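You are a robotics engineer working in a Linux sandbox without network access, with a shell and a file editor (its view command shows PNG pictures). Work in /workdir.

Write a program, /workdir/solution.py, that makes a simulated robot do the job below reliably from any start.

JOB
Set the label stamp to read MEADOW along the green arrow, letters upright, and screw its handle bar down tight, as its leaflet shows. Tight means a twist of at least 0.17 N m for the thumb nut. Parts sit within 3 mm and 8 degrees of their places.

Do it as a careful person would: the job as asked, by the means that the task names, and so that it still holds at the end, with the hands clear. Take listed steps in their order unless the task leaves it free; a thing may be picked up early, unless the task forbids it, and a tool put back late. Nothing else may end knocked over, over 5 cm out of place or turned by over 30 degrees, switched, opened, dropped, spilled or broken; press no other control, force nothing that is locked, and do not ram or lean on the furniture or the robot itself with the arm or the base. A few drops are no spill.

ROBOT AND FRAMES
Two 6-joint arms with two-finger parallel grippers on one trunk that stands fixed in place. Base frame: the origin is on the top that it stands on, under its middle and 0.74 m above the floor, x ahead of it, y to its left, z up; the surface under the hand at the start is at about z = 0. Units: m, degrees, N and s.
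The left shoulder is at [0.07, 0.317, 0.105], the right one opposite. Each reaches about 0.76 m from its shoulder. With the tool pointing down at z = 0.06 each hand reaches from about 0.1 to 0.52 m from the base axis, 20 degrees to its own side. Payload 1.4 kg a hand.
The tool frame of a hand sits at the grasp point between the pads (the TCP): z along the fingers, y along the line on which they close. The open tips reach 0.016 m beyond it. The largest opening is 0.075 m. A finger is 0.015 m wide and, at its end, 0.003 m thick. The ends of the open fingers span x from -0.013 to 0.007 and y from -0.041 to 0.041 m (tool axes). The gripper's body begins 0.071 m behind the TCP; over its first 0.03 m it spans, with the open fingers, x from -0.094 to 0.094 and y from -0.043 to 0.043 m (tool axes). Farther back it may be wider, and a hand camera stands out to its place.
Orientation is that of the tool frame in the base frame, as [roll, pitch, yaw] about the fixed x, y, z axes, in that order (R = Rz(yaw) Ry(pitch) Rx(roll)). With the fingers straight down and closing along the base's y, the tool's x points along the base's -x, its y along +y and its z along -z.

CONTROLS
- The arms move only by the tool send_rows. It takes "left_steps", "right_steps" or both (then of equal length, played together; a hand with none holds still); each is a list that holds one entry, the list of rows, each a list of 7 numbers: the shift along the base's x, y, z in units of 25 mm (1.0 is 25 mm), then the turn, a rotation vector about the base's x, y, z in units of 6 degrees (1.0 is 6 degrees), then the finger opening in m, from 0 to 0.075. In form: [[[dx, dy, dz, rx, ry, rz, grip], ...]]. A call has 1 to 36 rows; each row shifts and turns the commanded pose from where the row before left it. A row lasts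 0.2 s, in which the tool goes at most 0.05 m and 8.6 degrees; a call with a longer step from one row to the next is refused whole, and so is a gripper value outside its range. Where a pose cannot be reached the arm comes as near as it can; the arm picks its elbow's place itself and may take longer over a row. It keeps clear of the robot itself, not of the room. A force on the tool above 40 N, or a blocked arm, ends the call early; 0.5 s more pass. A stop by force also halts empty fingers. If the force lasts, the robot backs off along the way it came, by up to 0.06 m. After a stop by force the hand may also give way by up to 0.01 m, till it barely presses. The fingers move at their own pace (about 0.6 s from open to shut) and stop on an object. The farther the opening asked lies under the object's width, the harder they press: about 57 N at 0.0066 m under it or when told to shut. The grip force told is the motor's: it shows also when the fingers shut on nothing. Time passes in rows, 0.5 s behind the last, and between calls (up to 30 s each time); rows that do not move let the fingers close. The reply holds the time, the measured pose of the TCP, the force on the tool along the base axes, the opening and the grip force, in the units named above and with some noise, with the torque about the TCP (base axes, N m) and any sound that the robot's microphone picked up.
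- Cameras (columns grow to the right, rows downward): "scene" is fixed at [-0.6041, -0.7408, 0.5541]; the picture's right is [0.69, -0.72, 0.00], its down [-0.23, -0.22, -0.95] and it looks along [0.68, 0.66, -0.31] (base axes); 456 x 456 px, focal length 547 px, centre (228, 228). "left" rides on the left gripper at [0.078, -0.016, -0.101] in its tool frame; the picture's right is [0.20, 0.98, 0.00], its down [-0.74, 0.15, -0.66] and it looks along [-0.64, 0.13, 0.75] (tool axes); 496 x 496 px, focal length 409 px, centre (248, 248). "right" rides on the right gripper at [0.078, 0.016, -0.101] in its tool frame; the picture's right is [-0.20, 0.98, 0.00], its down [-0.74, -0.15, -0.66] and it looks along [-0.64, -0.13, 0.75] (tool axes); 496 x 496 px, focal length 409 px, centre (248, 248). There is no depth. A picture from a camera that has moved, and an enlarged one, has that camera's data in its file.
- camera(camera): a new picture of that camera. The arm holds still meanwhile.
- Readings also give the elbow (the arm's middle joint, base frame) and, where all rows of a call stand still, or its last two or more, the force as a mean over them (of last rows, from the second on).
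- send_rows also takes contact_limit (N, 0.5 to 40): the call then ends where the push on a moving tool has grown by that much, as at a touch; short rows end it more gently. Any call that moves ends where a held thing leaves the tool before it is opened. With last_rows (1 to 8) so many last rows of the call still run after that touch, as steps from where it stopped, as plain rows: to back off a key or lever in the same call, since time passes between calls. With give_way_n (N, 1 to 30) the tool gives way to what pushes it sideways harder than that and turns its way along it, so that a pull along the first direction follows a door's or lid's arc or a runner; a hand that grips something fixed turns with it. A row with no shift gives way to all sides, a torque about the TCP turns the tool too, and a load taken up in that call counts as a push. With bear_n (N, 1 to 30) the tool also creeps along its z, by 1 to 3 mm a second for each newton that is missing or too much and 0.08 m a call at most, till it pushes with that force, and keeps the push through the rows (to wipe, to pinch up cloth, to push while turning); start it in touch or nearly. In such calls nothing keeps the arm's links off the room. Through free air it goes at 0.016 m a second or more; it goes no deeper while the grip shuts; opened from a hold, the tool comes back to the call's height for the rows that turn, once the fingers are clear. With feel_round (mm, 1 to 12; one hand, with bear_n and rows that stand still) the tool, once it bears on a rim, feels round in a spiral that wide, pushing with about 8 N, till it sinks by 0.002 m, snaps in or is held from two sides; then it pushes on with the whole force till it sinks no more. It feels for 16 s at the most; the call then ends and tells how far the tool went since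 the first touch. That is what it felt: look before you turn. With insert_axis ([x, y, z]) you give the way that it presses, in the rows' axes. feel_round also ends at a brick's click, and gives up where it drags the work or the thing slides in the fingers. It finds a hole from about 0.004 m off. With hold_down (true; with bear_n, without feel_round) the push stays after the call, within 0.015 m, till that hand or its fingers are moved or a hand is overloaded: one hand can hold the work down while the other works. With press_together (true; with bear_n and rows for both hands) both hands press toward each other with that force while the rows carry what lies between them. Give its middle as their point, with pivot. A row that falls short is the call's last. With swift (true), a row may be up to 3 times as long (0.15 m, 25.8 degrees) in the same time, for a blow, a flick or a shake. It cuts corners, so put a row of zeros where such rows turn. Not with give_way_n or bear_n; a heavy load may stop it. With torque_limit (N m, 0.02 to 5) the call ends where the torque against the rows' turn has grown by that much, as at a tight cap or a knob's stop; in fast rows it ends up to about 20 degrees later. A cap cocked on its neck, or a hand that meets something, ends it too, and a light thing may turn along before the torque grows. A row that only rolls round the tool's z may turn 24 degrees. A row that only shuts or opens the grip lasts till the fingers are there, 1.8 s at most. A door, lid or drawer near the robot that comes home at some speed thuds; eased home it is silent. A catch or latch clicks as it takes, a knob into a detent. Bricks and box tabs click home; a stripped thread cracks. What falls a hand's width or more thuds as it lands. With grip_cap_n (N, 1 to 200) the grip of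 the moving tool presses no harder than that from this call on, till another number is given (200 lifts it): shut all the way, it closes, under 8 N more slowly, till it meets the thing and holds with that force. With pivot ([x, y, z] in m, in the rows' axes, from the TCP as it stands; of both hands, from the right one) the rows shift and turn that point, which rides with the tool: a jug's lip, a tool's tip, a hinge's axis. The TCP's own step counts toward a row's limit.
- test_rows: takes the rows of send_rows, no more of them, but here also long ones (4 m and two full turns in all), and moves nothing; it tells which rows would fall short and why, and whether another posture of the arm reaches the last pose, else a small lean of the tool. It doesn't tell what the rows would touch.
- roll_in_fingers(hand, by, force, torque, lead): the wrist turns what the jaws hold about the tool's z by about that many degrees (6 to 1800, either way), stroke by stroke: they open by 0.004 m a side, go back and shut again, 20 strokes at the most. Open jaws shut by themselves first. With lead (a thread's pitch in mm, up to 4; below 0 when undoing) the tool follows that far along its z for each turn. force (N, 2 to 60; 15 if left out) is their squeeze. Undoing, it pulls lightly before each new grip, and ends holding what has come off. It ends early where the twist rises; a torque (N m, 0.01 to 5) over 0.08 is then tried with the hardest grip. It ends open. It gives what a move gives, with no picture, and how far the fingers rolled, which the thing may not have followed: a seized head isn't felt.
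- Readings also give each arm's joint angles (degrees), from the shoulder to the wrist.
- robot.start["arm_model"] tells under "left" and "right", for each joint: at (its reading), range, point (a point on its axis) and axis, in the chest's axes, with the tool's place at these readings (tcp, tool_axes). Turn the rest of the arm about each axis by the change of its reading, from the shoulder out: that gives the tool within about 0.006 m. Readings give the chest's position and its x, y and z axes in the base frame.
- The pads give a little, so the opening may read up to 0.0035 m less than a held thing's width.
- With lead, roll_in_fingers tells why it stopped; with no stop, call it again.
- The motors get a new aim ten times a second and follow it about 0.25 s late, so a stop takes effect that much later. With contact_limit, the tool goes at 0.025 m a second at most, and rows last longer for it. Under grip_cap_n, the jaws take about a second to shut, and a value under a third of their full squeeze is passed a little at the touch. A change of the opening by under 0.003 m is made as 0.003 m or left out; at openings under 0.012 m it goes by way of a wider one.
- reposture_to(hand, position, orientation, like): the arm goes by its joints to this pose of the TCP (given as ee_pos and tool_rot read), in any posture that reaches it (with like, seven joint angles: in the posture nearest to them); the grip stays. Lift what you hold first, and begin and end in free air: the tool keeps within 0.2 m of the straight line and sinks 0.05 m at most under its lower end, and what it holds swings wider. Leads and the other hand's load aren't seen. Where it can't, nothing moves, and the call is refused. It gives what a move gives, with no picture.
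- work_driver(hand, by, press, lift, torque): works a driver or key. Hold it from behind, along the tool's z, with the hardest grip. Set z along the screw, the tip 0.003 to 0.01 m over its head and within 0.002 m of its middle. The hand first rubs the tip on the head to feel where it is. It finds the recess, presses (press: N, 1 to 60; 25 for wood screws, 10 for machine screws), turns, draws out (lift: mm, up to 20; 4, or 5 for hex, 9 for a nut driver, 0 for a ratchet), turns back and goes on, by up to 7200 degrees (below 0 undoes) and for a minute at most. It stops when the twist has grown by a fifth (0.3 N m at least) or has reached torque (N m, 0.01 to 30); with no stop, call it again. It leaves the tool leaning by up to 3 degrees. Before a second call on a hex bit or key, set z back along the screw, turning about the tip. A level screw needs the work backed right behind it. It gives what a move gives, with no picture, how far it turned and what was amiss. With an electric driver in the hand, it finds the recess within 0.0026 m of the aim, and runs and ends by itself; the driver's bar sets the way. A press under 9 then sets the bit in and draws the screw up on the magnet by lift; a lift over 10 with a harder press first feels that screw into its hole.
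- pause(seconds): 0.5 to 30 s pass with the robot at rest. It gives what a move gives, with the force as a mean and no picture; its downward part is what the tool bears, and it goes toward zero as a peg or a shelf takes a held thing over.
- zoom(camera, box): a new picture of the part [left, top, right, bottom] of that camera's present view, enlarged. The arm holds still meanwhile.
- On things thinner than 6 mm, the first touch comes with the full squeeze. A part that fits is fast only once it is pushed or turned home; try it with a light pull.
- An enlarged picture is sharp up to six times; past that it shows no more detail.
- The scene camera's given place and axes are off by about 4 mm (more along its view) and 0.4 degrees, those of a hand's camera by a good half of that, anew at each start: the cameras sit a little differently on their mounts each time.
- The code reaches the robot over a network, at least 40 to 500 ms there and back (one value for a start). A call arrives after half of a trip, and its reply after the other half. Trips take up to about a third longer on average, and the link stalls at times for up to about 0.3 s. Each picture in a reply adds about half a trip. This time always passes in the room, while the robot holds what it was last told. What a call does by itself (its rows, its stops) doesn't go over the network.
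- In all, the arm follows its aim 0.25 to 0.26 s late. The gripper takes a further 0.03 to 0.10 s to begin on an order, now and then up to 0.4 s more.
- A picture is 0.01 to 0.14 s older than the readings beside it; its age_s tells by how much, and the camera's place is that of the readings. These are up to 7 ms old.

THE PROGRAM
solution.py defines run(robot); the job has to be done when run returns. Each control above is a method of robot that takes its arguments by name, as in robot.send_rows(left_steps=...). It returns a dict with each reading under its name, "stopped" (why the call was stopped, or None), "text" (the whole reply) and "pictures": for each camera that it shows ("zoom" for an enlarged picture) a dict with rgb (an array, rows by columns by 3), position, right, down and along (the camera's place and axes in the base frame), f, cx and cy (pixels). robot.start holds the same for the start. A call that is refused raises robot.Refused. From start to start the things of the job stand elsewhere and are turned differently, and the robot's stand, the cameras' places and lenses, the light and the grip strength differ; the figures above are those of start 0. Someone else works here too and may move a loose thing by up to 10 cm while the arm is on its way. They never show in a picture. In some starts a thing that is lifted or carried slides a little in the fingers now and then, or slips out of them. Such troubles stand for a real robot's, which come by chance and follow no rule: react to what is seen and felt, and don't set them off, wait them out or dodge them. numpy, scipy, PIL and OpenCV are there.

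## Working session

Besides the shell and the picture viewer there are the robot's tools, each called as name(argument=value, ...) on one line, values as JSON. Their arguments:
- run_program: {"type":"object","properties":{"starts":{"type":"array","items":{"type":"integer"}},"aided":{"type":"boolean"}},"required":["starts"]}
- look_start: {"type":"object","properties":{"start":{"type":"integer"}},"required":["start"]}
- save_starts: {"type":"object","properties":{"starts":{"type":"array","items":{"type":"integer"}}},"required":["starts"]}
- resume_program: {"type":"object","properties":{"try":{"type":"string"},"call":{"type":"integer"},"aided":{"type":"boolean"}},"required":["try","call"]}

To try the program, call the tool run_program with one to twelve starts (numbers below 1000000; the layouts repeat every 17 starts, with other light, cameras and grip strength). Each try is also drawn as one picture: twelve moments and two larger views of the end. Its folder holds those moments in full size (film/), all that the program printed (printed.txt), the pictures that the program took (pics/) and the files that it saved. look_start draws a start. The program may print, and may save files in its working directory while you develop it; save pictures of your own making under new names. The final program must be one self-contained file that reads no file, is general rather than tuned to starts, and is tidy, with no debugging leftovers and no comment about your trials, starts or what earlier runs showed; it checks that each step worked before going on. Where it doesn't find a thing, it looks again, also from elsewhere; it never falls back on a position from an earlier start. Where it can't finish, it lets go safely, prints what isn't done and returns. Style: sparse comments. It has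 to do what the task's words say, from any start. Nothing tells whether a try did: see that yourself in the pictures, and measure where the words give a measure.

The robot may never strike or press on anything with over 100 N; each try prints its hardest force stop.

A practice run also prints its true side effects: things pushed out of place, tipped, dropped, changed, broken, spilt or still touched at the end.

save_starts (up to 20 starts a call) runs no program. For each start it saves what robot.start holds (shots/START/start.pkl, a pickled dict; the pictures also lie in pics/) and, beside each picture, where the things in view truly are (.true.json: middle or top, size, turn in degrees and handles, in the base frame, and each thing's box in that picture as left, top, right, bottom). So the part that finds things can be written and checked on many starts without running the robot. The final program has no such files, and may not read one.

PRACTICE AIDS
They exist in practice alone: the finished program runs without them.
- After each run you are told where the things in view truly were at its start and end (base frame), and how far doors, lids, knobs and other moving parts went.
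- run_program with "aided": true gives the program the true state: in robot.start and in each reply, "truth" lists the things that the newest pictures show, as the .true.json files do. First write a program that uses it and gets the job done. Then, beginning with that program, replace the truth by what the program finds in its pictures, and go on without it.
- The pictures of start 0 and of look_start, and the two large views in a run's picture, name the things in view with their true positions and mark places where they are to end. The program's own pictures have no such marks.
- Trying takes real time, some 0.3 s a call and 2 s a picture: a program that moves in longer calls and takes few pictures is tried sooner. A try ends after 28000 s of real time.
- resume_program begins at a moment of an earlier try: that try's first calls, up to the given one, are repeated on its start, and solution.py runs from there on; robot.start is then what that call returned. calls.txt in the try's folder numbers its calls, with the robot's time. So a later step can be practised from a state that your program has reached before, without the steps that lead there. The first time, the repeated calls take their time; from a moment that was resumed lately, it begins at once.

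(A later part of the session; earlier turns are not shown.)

View /workdir/p.png

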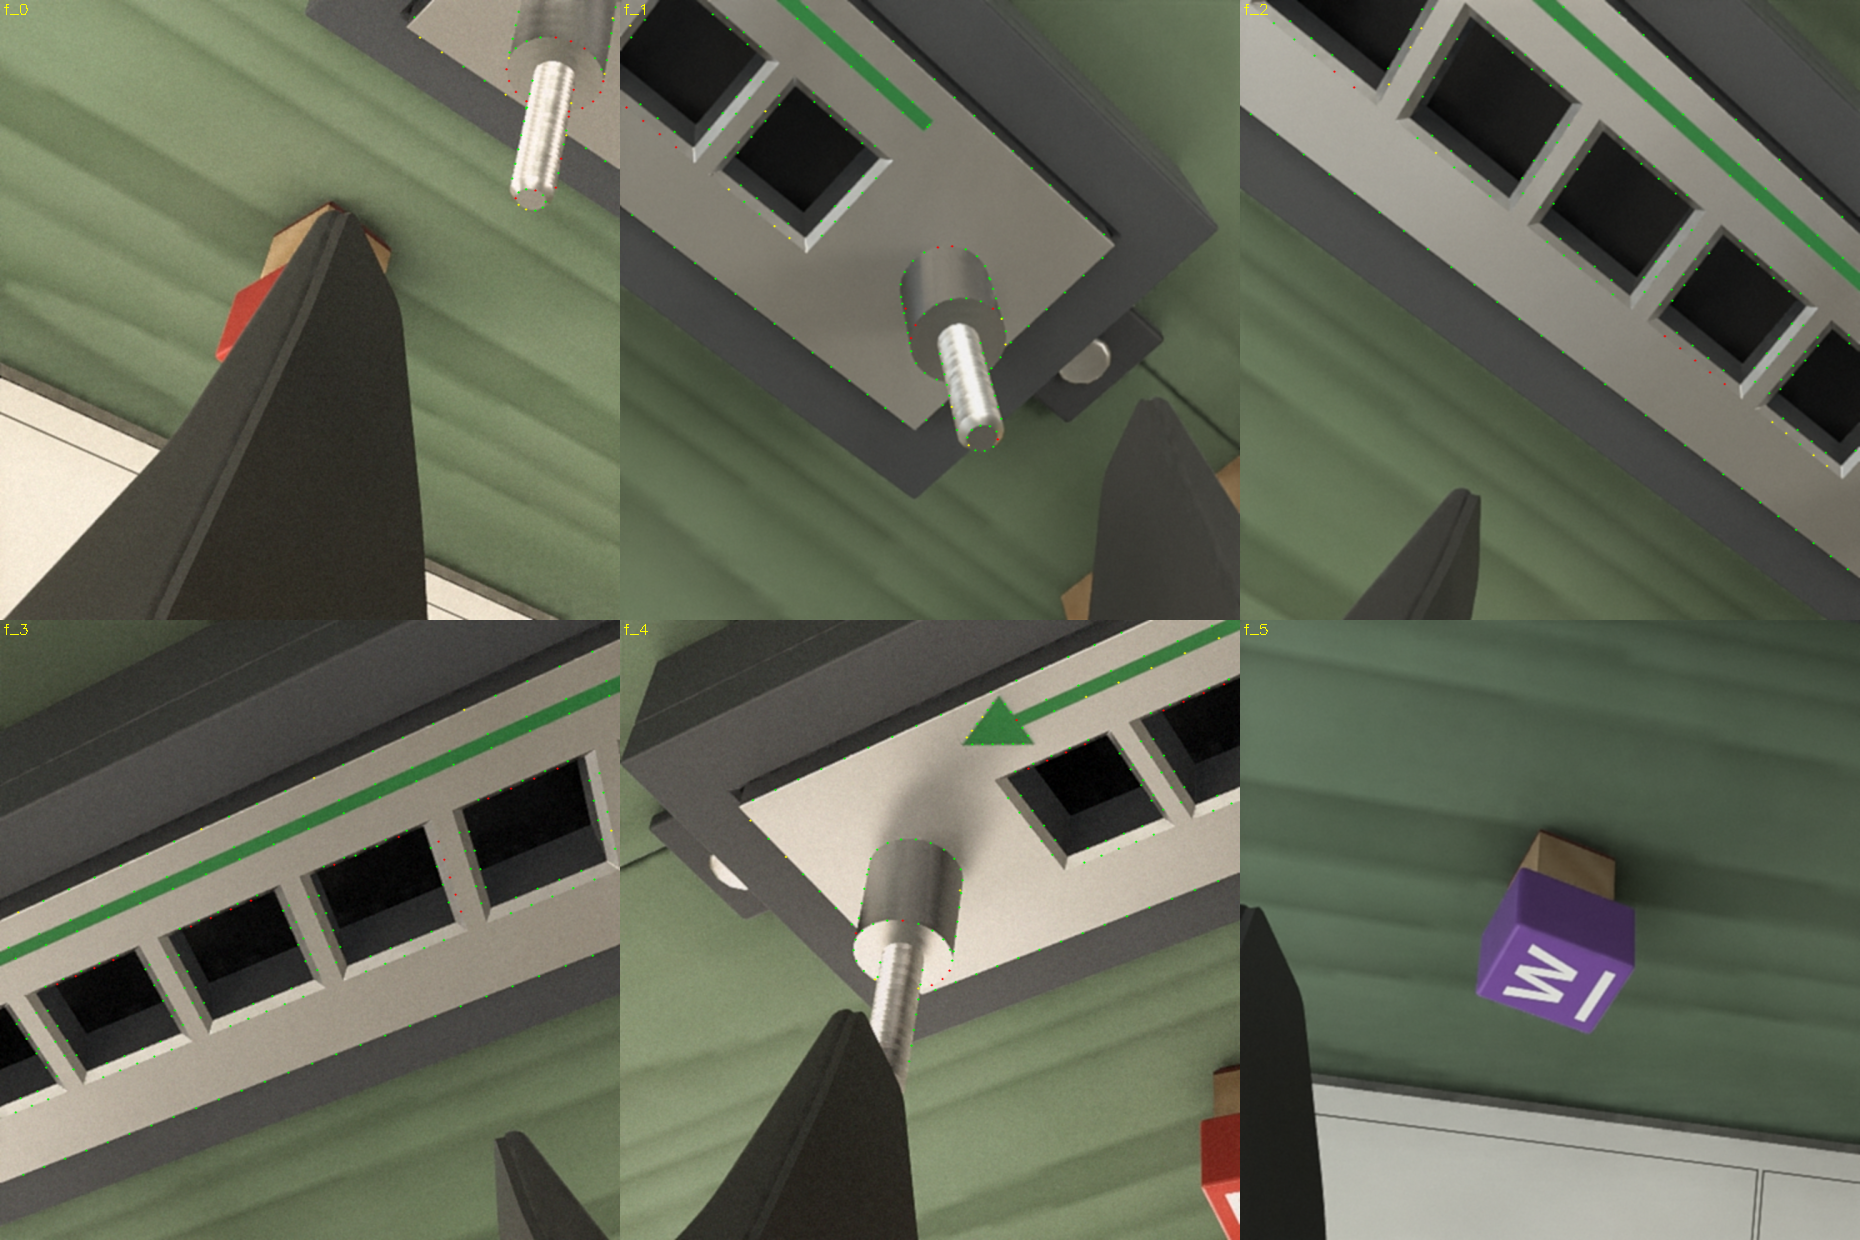

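View /workdir/p2.png

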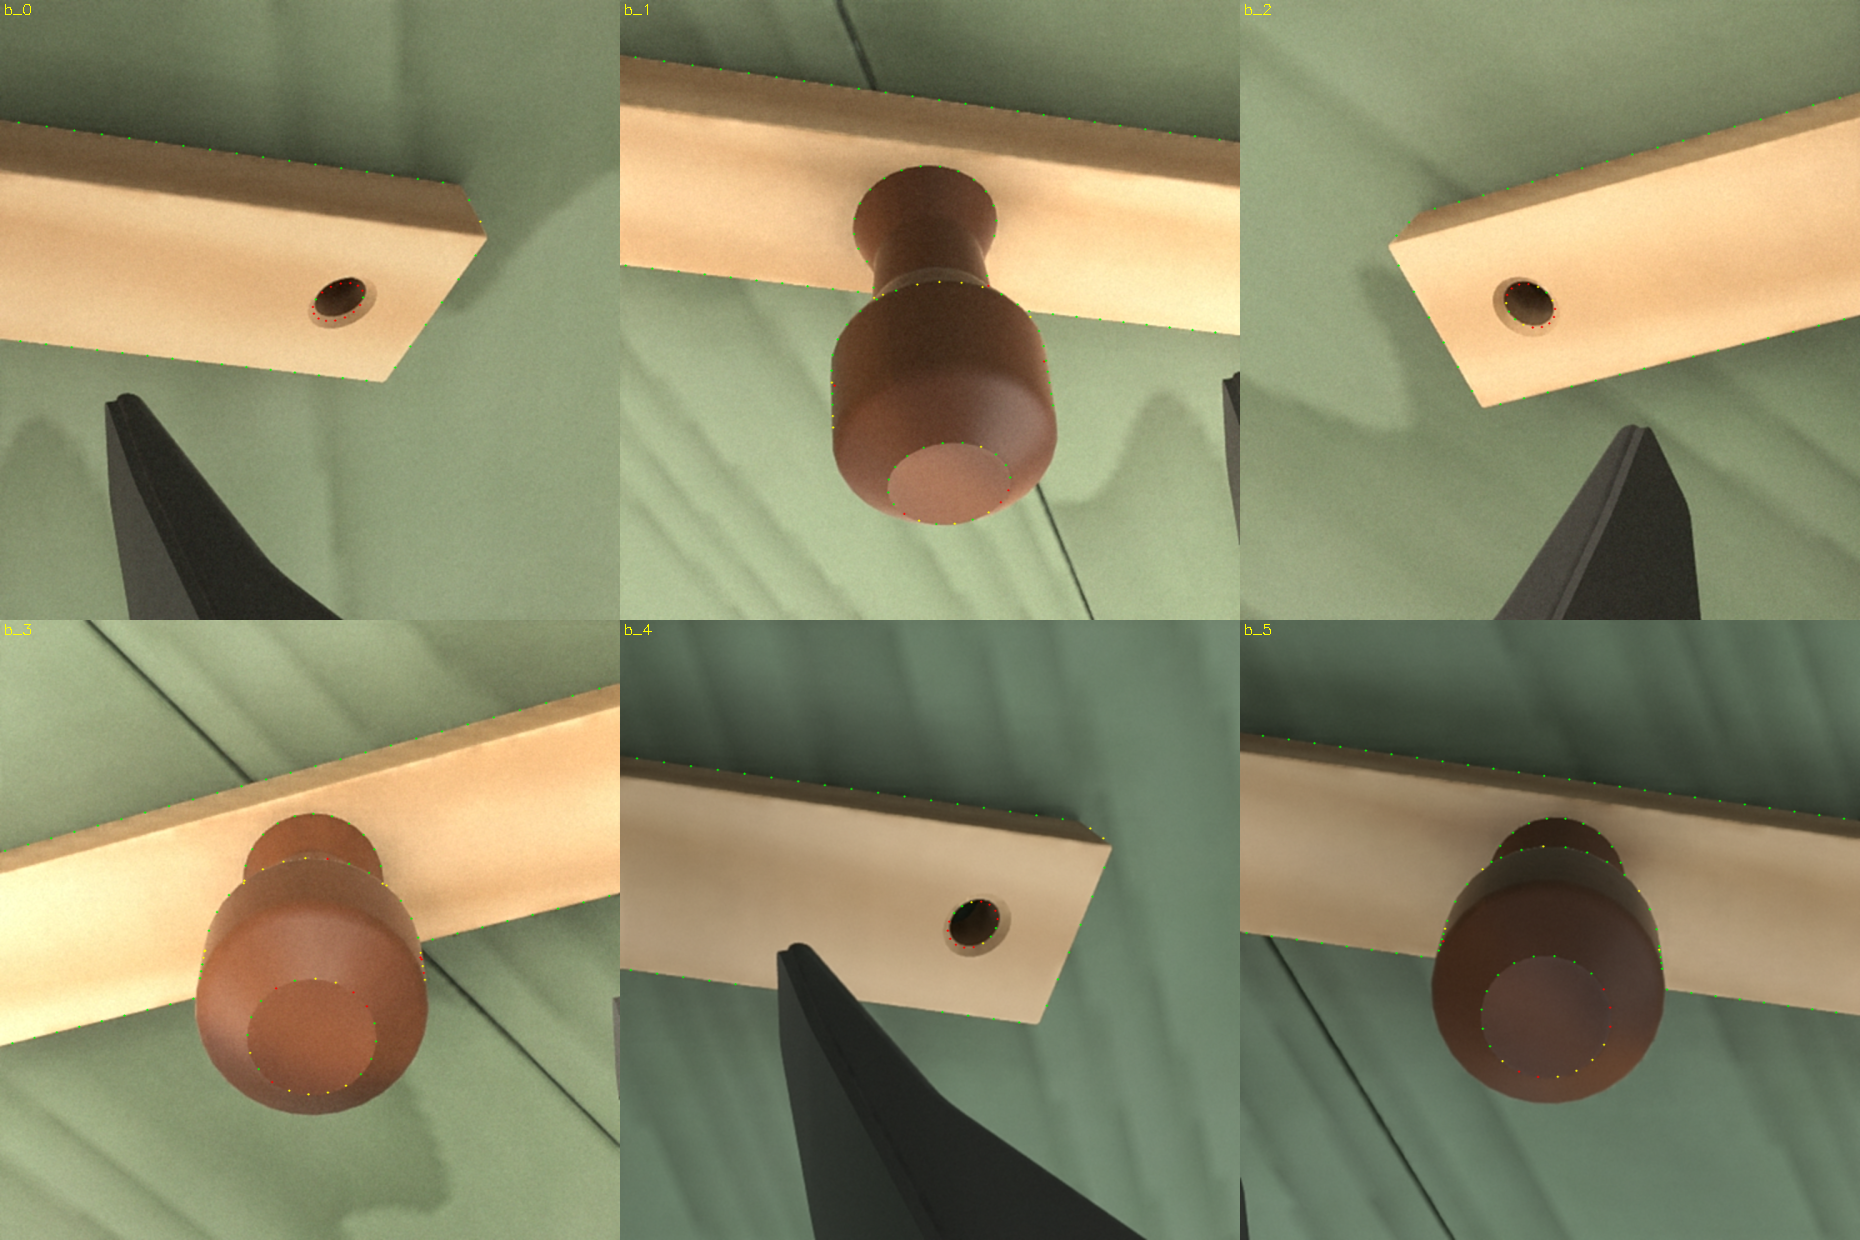

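```bash
cd /workdir && ls -la . src dev runs && cat build.sh && wc -l src/*.py && cat src/0_base.py src/1_vision.py
```

```text
.:
total 45592
drwxr-xr-x  9 agent agent     4096 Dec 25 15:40 .
drwxr-xr-x 22 root  root      4096 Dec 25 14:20 ..
drwxr-xr-x  2 agent agent     4096 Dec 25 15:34 __pycache__
-rw-r--r--  1 agent agent      596 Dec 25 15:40 a.txt
-rw-r--r--  1 agent agent      771 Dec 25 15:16 an1.py
-rw-r--r--  1 agent agent      526 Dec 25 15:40 b.txt
-rw-r--r--  1 agent agent  1010939 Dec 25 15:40 b_0.png
-rw-r--r--  1 agent agent  1041286 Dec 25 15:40 b_1.png
-rw-r--r--  1 agent agent  1015334 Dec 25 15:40 b_2.png
-rw-r--r--  1 agent agent  1043352 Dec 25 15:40 b_3.png
-rw-r--r--  1 agent agent   704420 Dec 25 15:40 b_4.png
-rw-r--r--  1 agent agent   718634 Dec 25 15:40 b_5.png
-rw-r--r--  1 agent agent   677049 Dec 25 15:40 b_6.png
-rw-r--r--  1 agent agent   738926 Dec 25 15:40 b_7.png
-rw-r--r--  1 agent agent 13111710 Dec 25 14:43 blk.pkl
-rwxr-xr-x  1 agent agent      214 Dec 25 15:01 build.sh
-rw-r--r--  1 agent agent   756521 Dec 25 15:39 c_A.png
-rw-r--r--  1 agent agent   801403 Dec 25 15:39 c_D.png
-rw-r--r--  1 agent agent   781285 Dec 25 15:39 c_E.png
-rw-r--r--  1 agent agent   774176 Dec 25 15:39 c_M.png
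-rw-r--r--  1 agent agent   792153 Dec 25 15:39 c_O.png
-rw-r--r--  1 agent agent   721359 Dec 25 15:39 c_W.png
-rw-r--r--  1 agent agent     1178 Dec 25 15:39 cal_A.pkl
-rw-r--r--  1 agent agent     1508 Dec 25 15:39 cal_D.pkl
-rw-r--r--  1 agent agent     1215 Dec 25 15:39 cal_E.pkl
-rw-r--r--  1 agent agent     1283 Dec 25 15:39 cal_M.pkl
-rw-r--r--  1 agent agent     2328 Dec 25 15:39 cal_O.pkl
-rw-r--r--  1 agent agent     1283 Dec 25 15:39 cal_W.pkl
-rw-r--r--  1 agent agent     1101 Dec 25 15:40 cal_bar.py
-rw-r--r--  1 agent agent     1950 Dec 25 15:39 cal_block.py
-rw-r--r--  1 agent agent     1689 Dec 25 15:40 cal_frame.py
drwxr-xr-x  2 agent agent     4096 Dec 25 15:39 dev
-rw-r--r--  1 agent agent   404627 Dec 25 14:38 err2.pkl
-rw-r--r--  1 agent agent  1092807 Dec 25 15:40 f_0.png
-rw-r--r--  1 agent agent   849118 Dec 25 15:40 f_1.png
-rw-r--r--  1 agent agent   766486 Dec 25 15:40 f_10.png
-rw-r--r--  1 agent agent   934443 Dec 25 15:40 f_11.png
-rw-r--r--  1 agent agent   930085 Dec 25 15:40 f_12.png
-rw-r--r--  1 agent agent   878706 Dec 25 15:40 f_2.png
-rw-r--r--  1 agent agent  1130530 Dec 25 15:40 f_3.png
-rw-r--r--  1 agent agent  1133162 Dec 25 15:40 f_4.png
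-rw-r--r--  1 agent agent   711697 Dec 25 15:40 f_5.png
-rw-r--r--  1 agent agent   928146 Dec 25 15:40 f_6.png
-rw-r--r--  1 agent agent   860686 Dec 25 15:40 f_7.png
-rw-r--r--  1 agent agent   734325 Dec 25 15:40 f_8.png
-rw-r--r--  1 agent agent   790562 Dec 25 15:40 f_9.png
-rw-r--r--  1 agent agent  2807157 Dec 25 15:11 m1.png
-rw-r--r--  1 agent agent  1016928 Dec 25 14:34 m2.png
-rw-r--r--  1 agent agent   269668 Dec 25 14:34 mean_left.png
-rw-r--r--  1 agent agent   257177 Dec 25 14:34 mean_right.png
-rw-r--r--  1 agent agent      760 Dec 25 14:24 mont.py
-rw-r--r--  1 agent agent  2680580 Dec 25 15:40 p.png
-rw-r--r--  1 agent agent  2521993 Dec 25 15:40 p2.png
drwxr-xr-x  2 agent agent     4096 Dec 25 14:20 pics
drwxr-xr-x 20 agent agent     4096 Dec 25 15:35 runs
drwxr-xr-x 19 agent agent     4096 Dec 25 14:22 shots
-rw-r--r--  1 agent agent    58559 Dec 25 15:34 solution.py
drwxr-xr-x  2 agent agent     4096 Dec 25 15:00 src
drwxr-xr-x  3 agent agent     4096 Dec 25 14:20 start0
-rw-r--r--  1 agent agent     1388 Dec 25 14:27 t1.py
-rw-r--r--  1 agent agent      958 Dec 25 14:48 t10.py
-rw-r--r--  1 agent agent      569 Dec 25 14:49 t11.py
-rw-r--r--  1 agent agent      345 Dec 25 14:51 t12.py
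-rw-r--r--  1 agent agent     2076 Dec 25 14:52 t13.py
-rw-r--r--  1 agent agent      997 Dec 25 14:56 t14.py
-rw-r--r--  1 agent agent      429 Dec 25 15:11 t15.py
-rw-r--r--  1 agent agent      817 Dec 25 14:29 t2.py
-rw-r--r--  1 agent agent      833 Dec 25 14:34 t3.py
-rw-r--r--  1 agent agent     3512 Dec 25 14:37 t4.py
-rw-r--r--  1 agent agent     1537 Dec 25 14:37 t5.py
-rw-r--r--  1 agent agent     1888 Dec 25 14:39 t6.py
-rw-r--r--  1 agent agent      634 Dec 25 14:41 t7.py
-rw-r--r--  1 agent agent     3077 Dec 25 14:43 t8.py
-rw-r--r--  1 agent agent     2253 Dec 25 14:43 t9.py
-rw-r--r--  1 agent agent      745 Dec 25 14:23 tab.py

dev:
total 100
drwxr-xr-x 2 agent agent 4096 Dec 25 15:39 .
drwxr-xr-x 9 agent agent 4096 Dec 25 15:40 ..
-rw-r--r-- 1 agent agent 1885 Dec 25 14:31 a2.py
-rw-r--r-- 1 agent agent 1742 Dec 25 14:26 base.py
-rw-r--r-- 1 agent agent 3267 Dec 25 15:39 cal.py
-rw-r--r-- 1 agent agent  476 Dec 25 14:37 dbg.py
-rw-r--r-- 1 agent agent  902 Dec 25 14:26 e1.py
-rw-r--r-- 1 agent agent  889 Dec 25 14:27 e2.py
-rw-r--r-- 1 agent agent 1232 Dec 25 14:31 e3.py
-rw-r--r-- 1 agent agent 1065 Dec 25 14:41 e4.py
-rw-r--r-- 1 agent agent 1491 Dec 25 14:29 geo.py
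-rw-r--r-- 1 agent agent 4182 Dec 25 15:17 hooks.py
-rw-r--r-- 1 agent agent 3832 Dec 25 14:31 k2.py
-rw-r--r-- 1 agent agent 1290 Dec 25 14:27 kin.py
-rw-r--r-- 1 agent agent  458 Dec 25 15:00 layouts.py
-rw-r--r-- 1 agent agent 2180 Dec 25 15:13 off.py
-rw-r--r-- 1 agent agent 1249 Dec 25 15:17 truth.py
-rw-r--r-- 1 agent agent 8923 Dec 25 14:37 v2.py
-rw-r--r-- 1 agent agent  564 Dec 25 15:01 x1.py
-rw-r--r-- 1 agent agent 1181 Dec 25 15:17 x2.py
-rw-r--r-- 1 agent agent 1151 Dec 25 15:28 x3.py
-rw-r--r-- 1 agent agent 1656 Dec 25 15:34 x4.py

runs:
total 80
drwxr-xr-x 20 agent agent 4096 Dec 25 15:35 .
drwxr-xr-x  9 agent agent 4096 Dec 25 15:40 ..
drwxr-xr-x  3 agent agent 4096 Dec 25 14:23 002_start1
drwxr-xr-x  4 agent agent 4096 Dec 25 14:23 003_start11
drwxr-xr-x  4 agent agent 4096 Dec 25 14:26 004_start11
drwxr-xr-x  4 agent agent 4096 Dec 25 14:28 005_start12
drwxr-xr-x  4 agent agent 4096 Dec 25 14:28 005_start16
drwxr-xr-x  4 agent agent 4096 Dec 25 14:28 005_start2
drwxr-xr-x  4 agent agent 4096 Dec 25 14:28 005_start5
drwxr-xr-x  4 agent agent 4096 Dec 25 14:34 006_start2
drwxr-xr-x  4 agent agent 4096 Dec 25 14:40 007_start15
drwxr-xr-x  4 agent agent 4096 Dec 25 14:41 008_start13
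drwxr-xr-x  4 agent agent 4096 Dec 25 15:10 009_start5
drwxr-xr-x  4 agent agent 4096 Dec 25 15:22 010_start2
drwxr-xr-x  4 agent agent 4096 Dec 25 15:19 010_start5
drwxr-xr-x  4 agent agent 4096 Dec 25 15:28 011_start2
drwxr-xr-x  4 agent agent 4096 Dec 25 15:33 012_start2
drwxr-xr-x  4 agent agent 4096 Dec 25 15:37 013_start1
drwxr-xr-x  4 agent agent 4096 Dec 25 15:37 013_start6
drwxr-xr-x  4 agent agent 4096 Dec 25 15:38 013_start9

src:
total 72
drwxr-xr-x 2 agent agent  4096 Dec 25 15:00 .
drwxr-xr-x 9 agent agent  4096 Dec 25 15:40 ..
-rw-r--r-- 1 agent agent  4487 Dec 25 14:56 0_base.py
-rw-r--r-- 1 agent agent  9463 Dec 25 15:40 1_vision.py
-rw-r--r-- 1 agent agent  6970 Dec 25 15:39 2_models.py
-rw-r--r-- 1 agent agent 12210 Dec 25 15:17 3_arm.py
-rw-r--r-- 1 agent agent  4025 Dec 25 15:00 4_plan.py
-rw-r--r-- 1 agent agent  7350 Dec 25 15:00 5_world.py
-rw-r--r-- 1 agent agent   264 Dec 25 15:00 6_find.py
-rw-r--r-- 1 agent agent  7634 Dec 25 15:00 7_job.py
#!/bin/bash
cd /workdir; if [ -z "$1" ]; then cat src/[0-9]_*.py > solution.py; else cat src/[0-9]_*.py dev/hooks.py dev/truth.py dev/$1.py > solution.py; fi; python3 -m py_compile solution.py && wc -l solution.py
  146 src/0_base.py
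  197 src/1_vision.py
  137 src/2_models.py
  260 src/3_arm.py
   72 src/4_plan.py
  131 src/5_world.py
   12 src/6_find.py
  153 src/7_job.py
 1108 total
"""Sets the label stamp to MEADOW, lays the handle bar on its studs and screws both thumb nuts tight."""
import cv2
import numpy as np
from scipy.spatial import ConvexHull
from scipy.spatial.transform import Rotation

MM = 0.001
DEG = np.pi / 180
EX, EY, EZ = np.eye(3)
DOWN = np.diag([-1.0, 1.0, -1.0])


class Setback(Exception):
    """A step did not work; the job looks again and retries."""


# ---------------------------------------------------------------- geometry

def rot(w):
    return cv2.Rodrigues(np.asarray(w, float))[0]


def unrot(R):
    return Rotation.from_matrix(R).as_rotvec()


def rx(deg):
    return rot(EX * deg * DEG)


def ry(deg):
    return rot(EY * deg * DEG)


def rz(deg):
    return rot(EZ * deg * DEG)


def pose(R=np.eye(3), p=(0, 0, 0)):
    T = np.eye(4)
    T[:3, :3], T[:3, 3] = R, p
    return T


def shift(x=0.0, y=0.0, z=0.0):
    return pose(p=(x, y, z))


def about(point, R):
    return pose(R, point - R @ point)


def inv(T):
    return pose(T[:3, :3].T, -T[:3, :3].T @ T[:3, 3])


def carry(T, P):
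    return np.asarray(P) @ T[:3, :3].T + T[:3, 3]


def nudge(X, d):
    return X @ pose(rot(d[3:]), d[:3])


def gap(A, B):
    D = inv(A) @ B
    return np.r_[D[:3, 3], unrot(D[:3, :3])]


def apart(A, B):
    """Distance in m and angle in degrees between two poses."""
    d = gap(A, B)
    return norm(d[:3]), norm(d[3:]) / DEG


def norm(v):
    return np.linalg.norm(v, axis=-1)


def bearing(v):
    return np.arctan2(v[1], v[0]) / DEG


def corners(x, y, z):
    return np.array([[a, b, c] for a in x for b in y for c in z], float)


def ring(r, z, x=0.0, n=16):
    a = np.arange(n) * 2 * np.pi / n
    return np.c_[x + r * np.cos(a), r * np.sin(a), np.full(n, float(z))]


def rect(x0, x1, y0, y1, z):
    return np.array([[x0, y0, z], [x1, y0, z], [x1, y1, z], [x0, y1, z]], float)


class Chain:
    """One arm's kinematics. Angles: base, shoulder, elbow, wrist pitch, wrist yaw, roll; 0 with the tool down."""
    USED = [0, 1, 3, 4, 5, 6]
    ZERO = np.array([0, 0, 90, 90, 90, 0.0])
    AXES = np.array([EZ, EY, EY, EY, EX, EZ])

    def __init__(self, start, hand):
        model, chest = start["arm_model"][hand], np.array(start["chest position"])
        at, span, point, axis = (np.array(model[k], float)[self.USED] for k in ("at", "range", "point", "axis"))
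        T, points, axes = np.eye(4), [], []
        for a, p, d in zip(axis, point + chest, self.ZERO - at):
            points.append(carry(T, p))
            axes.append(T[:3, :3] @ a)
            T = T @ about(p, rot(a / norm(a) * d * DEG))
        sign = np.sign((np.array(axes) * self.AXES).sum(1))
        self.low, self.high = np.sort((span - self.ZERO[:, None]) * sign[:, None], axis=1).T
        self.points = np.array(points)
        self.points[:, 1] = self.points[0, 1]
        self.points[4:, 0], self.points[4:, 2] = points[5][0], points[4][2]
        self.tcp = carry(T, np.array(model["tcp"]) + chest)
        self.tcp[1] = self.points[0, 1]
        self.base = self.points[0] * [1, 1, 0]

    def fk(self, q):
        T = np.eye(4)
        for a, p, d in zip(self.AXES, self.points, q):
            T = T @ about(p, rot(a * d * DEG))
        return T @ pose(DOWN, self.tcp)

    def ik(self, T):
        """Takes one pose or an array of them; gives NaN out of reach."""
        R = T[..., :3, :3] @ DOWN
        x, y, z = np.moveaxis(T[..., :3, 3] - R @ (self.tcp - self.points[4]) - self.base, -1, 0)
        base = np.arctan2(y, x)
        c, s = np.cos(base)[..., None], np.sin(base)[..., None]
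        out, across = c * R[..., 0, :] + s * R[..., 1, :], c * R[..., 1, :] - s * R[..., 0, :]
        pitch = np.arctan2(out[..., 2], R[..., 2, 2])
        yaw, roll = -np.arcsin(np.clip(across[..., 2], -1, 1)), np.arctan2(across[..., 0], across[..., 1])
        shoulder, elbow, wrist, centre = (self.points[1:5] - self.base) @ [1j, 0, 1]
        d = z + 1j * np.hypot(x, y) - (centre - wrist) * np.exp(1j * pitch) - shoulder
        upper, fore = elbow - shoulder, wrist - elbow
        a, b, c = abs(upper), abs(fore), abs(d)
        with np.errstate(invalid="ignore"):
            q1 = np.angle(d / upper) - np.arccos((a * a + c * c - b * b) / (2 * a * c))
            q2 = np.arccos((c * c - a * a - b * b) / (2 * a * b)) - np.angle(fore / upper)
        return np.stack([base, q1, q2, pitch - q1 - q2, yaw, roll], -1) / DEG

    def margin(self, q):
        return np.nan_to_num(np.minimum(q - self.low, self.high - q).min(-1), nan=-90)


# ---------------------------------------------------------------- fitting shapes to pictures

ANY, BRIGHT, GREEN = np.zeros(3), np.ones(3) / 3 ** 0.5, np.array([-0.85, 0.1, -0.5])


class Solid:
    """A convex body, from points in mm."""

    def __init__(self, *points):
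        self.points = np.vstack(points) * MM
        self.planes = np.unique(ConvexHull(self.points).equations.round(7), axis=0)

    def hides(self, eye, P, grow):
        n, d = self.planes[:, :3], self.planes[:, 3] - grow
        b = (P - eye) @ n.T
        b[np.abs(b) < 1e-12] = 1e-12
        t = -(n @ eye + d) / b
        enter, leave = np.where(b < 0, t, -np.inf).max(1), np.where(b > 0, t, np.inf).min(1)
        return (enter < leave) & (enter < 1) & (leave > 0)


class Shape:
    """Edges, in mm. A row holds point, tangent, the colour of the left side, weight, face normal and rounding."""

    def __init__(self, *solids):
        self.rows, self.solids = np.zeros((0, 14)), list(solids)

    def add(self, P, t, colour=ANY, weight=1.0, facing=(0, 0, 0), radius=0.0):
        for r in (radius, -radius) if radius else (0,):
            rest = np.tile(np.r_[colour, weight, facing, r * MM], (len(P), 1))
            self.rows = np.vstack([self.rows, np.c_[P * MM, np.broadcast_to(t, P.shape), rest]])

    def line(self, a, b, step, trim=0.8, **look):
        a, b = np.array(a, float), np.array(b, float)
        size = norm(b - a)
        trim = min(trim, size / 3)
        n = max(1, round((size - 2 * trim) / step))
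        t = (b - a) / size
        self.add(a + np.outer(trim + (np.arange(n) + 0.5) / n * (size - 2 * trim), t), t, **look)

    def loop(self, points, step, **look):
        for a, b in zip(points, np.roll(points, -1, 0)):
            self.line(a, b, step, **look)

    def circle(self, r, z, x=0.0, n=32, **look):
        P = ring(r, z, x, n)
        self.add(P, np.cross(EZ, P - [x, 0, z]) / r, **look)

    def box(self, x, y, low, high, r, step, **look):
        """A box with rounded edges, of which only the outline shows reliably."""
        core = corners((r - x, x - r), (r - y, y - r), (low + r, high - r))
        out = np.sign(core - core.mean(0))
        for i, j in ((i, i + bit) for i in range(8) for bit in (1, 2, 4) if not i & bit):
            self.line(core[i], core[j], step, radius=r, facing=(out[i] + out[j]) / 8 ** 0.5, **look)
        self.solids.append(Solid(*[core + r * out * np.maximum(e, 0.4) for e in np.eye(3)]))

    def outline(self, eye):
        """The rows moved out to where their rounding is grazed; those that face away get no weight."""
        rows = self.rows.copy()
        t, facing, r, sight = rows[:, 3:6], rows[:, 10:13], rows[:, 13:14], eye - rows[:, :3]
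        sight /= norm(sight)[:, None]
        side = np.cross(t, sight)
        steep = norm(side)
        side /= steep[:, None] + 1e-9
        k = np.clip(r / (norm(eye - rows[:, :3]) * steep + 1e-9)[:, None], -1, 1)
        out = side * np.sqrt(1 - k * k) + k * np.cross(side, t)
        rows[:, :3] += r * out
        shown = np.where(r[:, 0], (np.sign(r) * out * facing).sum(1) > 0.62, (sight * facing).sum(1) > 0.25)
        rows[:, 9] *= (shown | ~facing.any(1)) & (steep > 0.2)
        return rows

    def visible(self, X, blockers=()):
        """The rows seen with the shape at X in the camera; blockers are (solid, its pose in the camera, margin)."""
        eye = inv(X)[:3, 3]
        rows = self.outline(eye)
        rows = rows[rows[:, 9] > 0]
        for solid in self.solids:
            rows = rows[~solid.hides(eye, rows[:, :3], -0.25 * MM)]
        for solid, Y, margin in blockers:
            Z = inv(Y)
            rows = rows[~solid.hides(Z[:3, 3], carry(Z @ X, rows[:, :3]), margin)]
        return rows


class View:
    def __init__(self, picture):
        self.rgb = np.asarray(picture["rgb"])
        self.f, self.c = picture["f"], np.array([picture["cx"], picture["cy"]]) - 0.5
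        self.size = np.array(self.rgb.shape[1::-1])
        u, _, v = np.linalg.svd(np.array([picture["right"], picture["down"], picture["along"]], float).T)
        self.told = pose(u @ v, picture["position"])
        self.img = cv2.GaussianBlur(self.rgb.astype(np.float32), (0, 0), 0.7)
        self.gain = np.clip(110 / np.median(self.img.max(2)), 0.8, 2.0)
        self.blockers = []

    def project(self, P):
        return self.c + self.f * P[..., :2] / np.maximum(P[..., 2:], 1e-4)

    def ray(self, uv):
        d = np.r_[(uv - self.c) / self.f, 1]
        return d / norm(d)

    def inside(self, uv, border=0):
        return ((uv > border) & (uv < self.size - 1 - border)).all(-1)

    def sample(self, uv, img=None):
        img = self.img if img is None else img
        return cv2.remap(img, np.float32(uv), None, cv2.INTER_LINEAR, borderMode=cv2.BORDER_REPLICATE)

    def edges(self, shape, X):
        rows = shape.visible(X, self.blockers)
        P = carry(X, rows[:, :3])
        uv = self.project(P)
        t = self.project(P + rows[:, 3:6] @ X[:3, :3].T * 1e-4) - uv
        t /= norm(t)[:, None] + 1e-12
        ok = self.inside(uv, 3) & (P[:, 2] > 0.02)
        return rows[ok], uv[ok], np.c_[t[ok, 1], -t[ok, 0]]

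    def measure(self, rows, uv, n, reach):
        """How far along its normal each edge lies in the picture, and how clear it is."""
        line = uv[:, None] + np.arange(-reach - 2, reach + 3)[:, None] * n[:, None]
        t = 1.3 * (n[:, ::-1] * [1, -1])[:, None]
        profile = (self.sample(line) + self.sample(line + t) + self.sample(line - t)) / 3 * self.gain
        ahead, behind = profile[:, 2:], profile[:, :-2]
        g = (ahead - behind) / np.sqrt((ahead + behind).mean(2, keepdims=True) / 200 + 0.15)
        colour, tint = rows[:, None, 6:9], g - g.mean(2, keepdims=True)
        g = np.where(colour.any(2), (g * colour).sum(2), np.sqrt((g ** 2).sum(2) + 2 * (tint ** 2).sum(2)))
        s = np.arange(-reach, reach + 1)
        a, b, c = g[:, :-2], g[:, 1:-1], g[:, 2:]
        merit = ((b >= a) & (b > c) & (b > 8)) * np.sqrt(np.abs(b)) * np.exp(-0.5 * (s / (0.7 * reach)) ** 2)
        i, k = np.arange(len(g)), merit.argmax(1)
        a, b, c, found = a[i, k], b[i, k], c[i, k], merit[i, k] > 0
        return found * (s[k] + 0.5 * (c - a) / np.maximum(2 * b - a - c, 1e-3)), found * np.clip(b / 30, 0, 1)


class Fit:
    """The pose X in the camera at which a shape best matches the edges, given a prior pose and its covariance."""

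    def __init__(self, views, shape, X, prior, spread, reaches=(6, 4, 3, 2, 2)):
        self.X, self.share, self.count, hold = X, 0.0, 0, np.linalg.inv(spread)
        for reach in reaches:
            found = []
            for view in views:
                rows, uv, n = view.edges(shape, self.X)
                if len(rows):
                    offset, clear = view.measure(rows, uv, n, reach)
                    found.append((view, rows, uv + offset[:, None] * n, n, clear))
            self.count = sum(f[1][:, 9].sum() for f in found)
            if self.count < 12:
                self.share = 0.0
                return
            for scale in (0.5, 0.35, 0.25):
                self.weigh(found, scale * reach + 0.2)
                self.X = nudge(self.X, np.linalg.solve(self.info + hold, self.pull - hold @ gap(prior, self.X)))
        self.weigh(found, 0.7)

    def weigh(self, found, scale):
        self.info, self.pull, self.share = np.zeros((6, 6)), np.zeros(6), 0.0
        for view, rows, target, n, clear in found:
            P = carry(self.X, rows[:, :3])
            e = ((target - view.project(P)) * n).sum(1)
            zoom = view.f / P[:, 2]
            d = np.c_[n, -(n * P[:, :2]).sum(1) / P[:, 2]] * zoom[:, None] @ self.X[:3, :3]
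            J = np.c_[d, np.cross(rows[:, :3], d)]
            noise = np.hypot(0.3, 0.15 * MM * zoom)
            # Neighbouring edges err alike, so all of them count as only a few.
            w = clear * rows[:, 9] / (1 + (e / (scale + noise - 0.3)) ** 2) ** 2 / noise ** 2 * 16 / max(self.count, 60)
            self.info += (J.T * w) @ J
            self.pull += J.T @ (w * e)
            self.share += rows[:, 9] @ ((clear > 0.3) & (np.abs(e) < 0.6 + 1.5 * noise)) / self.count


def slide(view, shape, poses, reach):
    """Swings each pose across the picture to where its edges match best. Gives (score, pose), the best first."""
    reach = int(min(reach, 150))
    step = max(1, round(reach / 14))
    blur = cv2.GaussianBlur(view.img, (0, 0), 0.8 * step)
    gx, gy = (cv2.Sobel(blur, -1, *order) * view.gain * max(step, 1.5) / 4 for order in ((1, 0), (0, 1)))
    s = np.arange(-(reach // step), reach // step + 1) * step
    grid = np.stack(np.meshgrid(s, s), -1).reshape(-1, 2)
    results = []
    for X in poses:
        rows, uv, n = view.edges(shape, X)
        if len(rows) < 12:
            continue
        pick = np.linspace(0, len(rows) - 1, min(len(rows), 160)).astype(int)
        rows, uv, n = rows[pick], uv[pick], np.float32(n[pick])
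        at = uv[:, None] + grid
        g = view.sample(at, gx) * n[:, :1, None] + view.sample(at, gy) * n[:, 1:, None]
        colour = rows[:, None, 6:9]
        g = np.where(colour.any(2), (g * colour).sum(2), norm(g)) * view.inside(at)
        score = rows[:, 9] @ np.tanh(g / 45) / (rows[:, 9].sum() + 4)
        swing = np.cross(view.ray(uv.mean(0)), view.ray(uv.mean(0) + grid[score.argmax()]))
        results.append((score.max(), pose(rot(swing)) @ X))
    return sorted(results, key=lambda r: -r[0])
```

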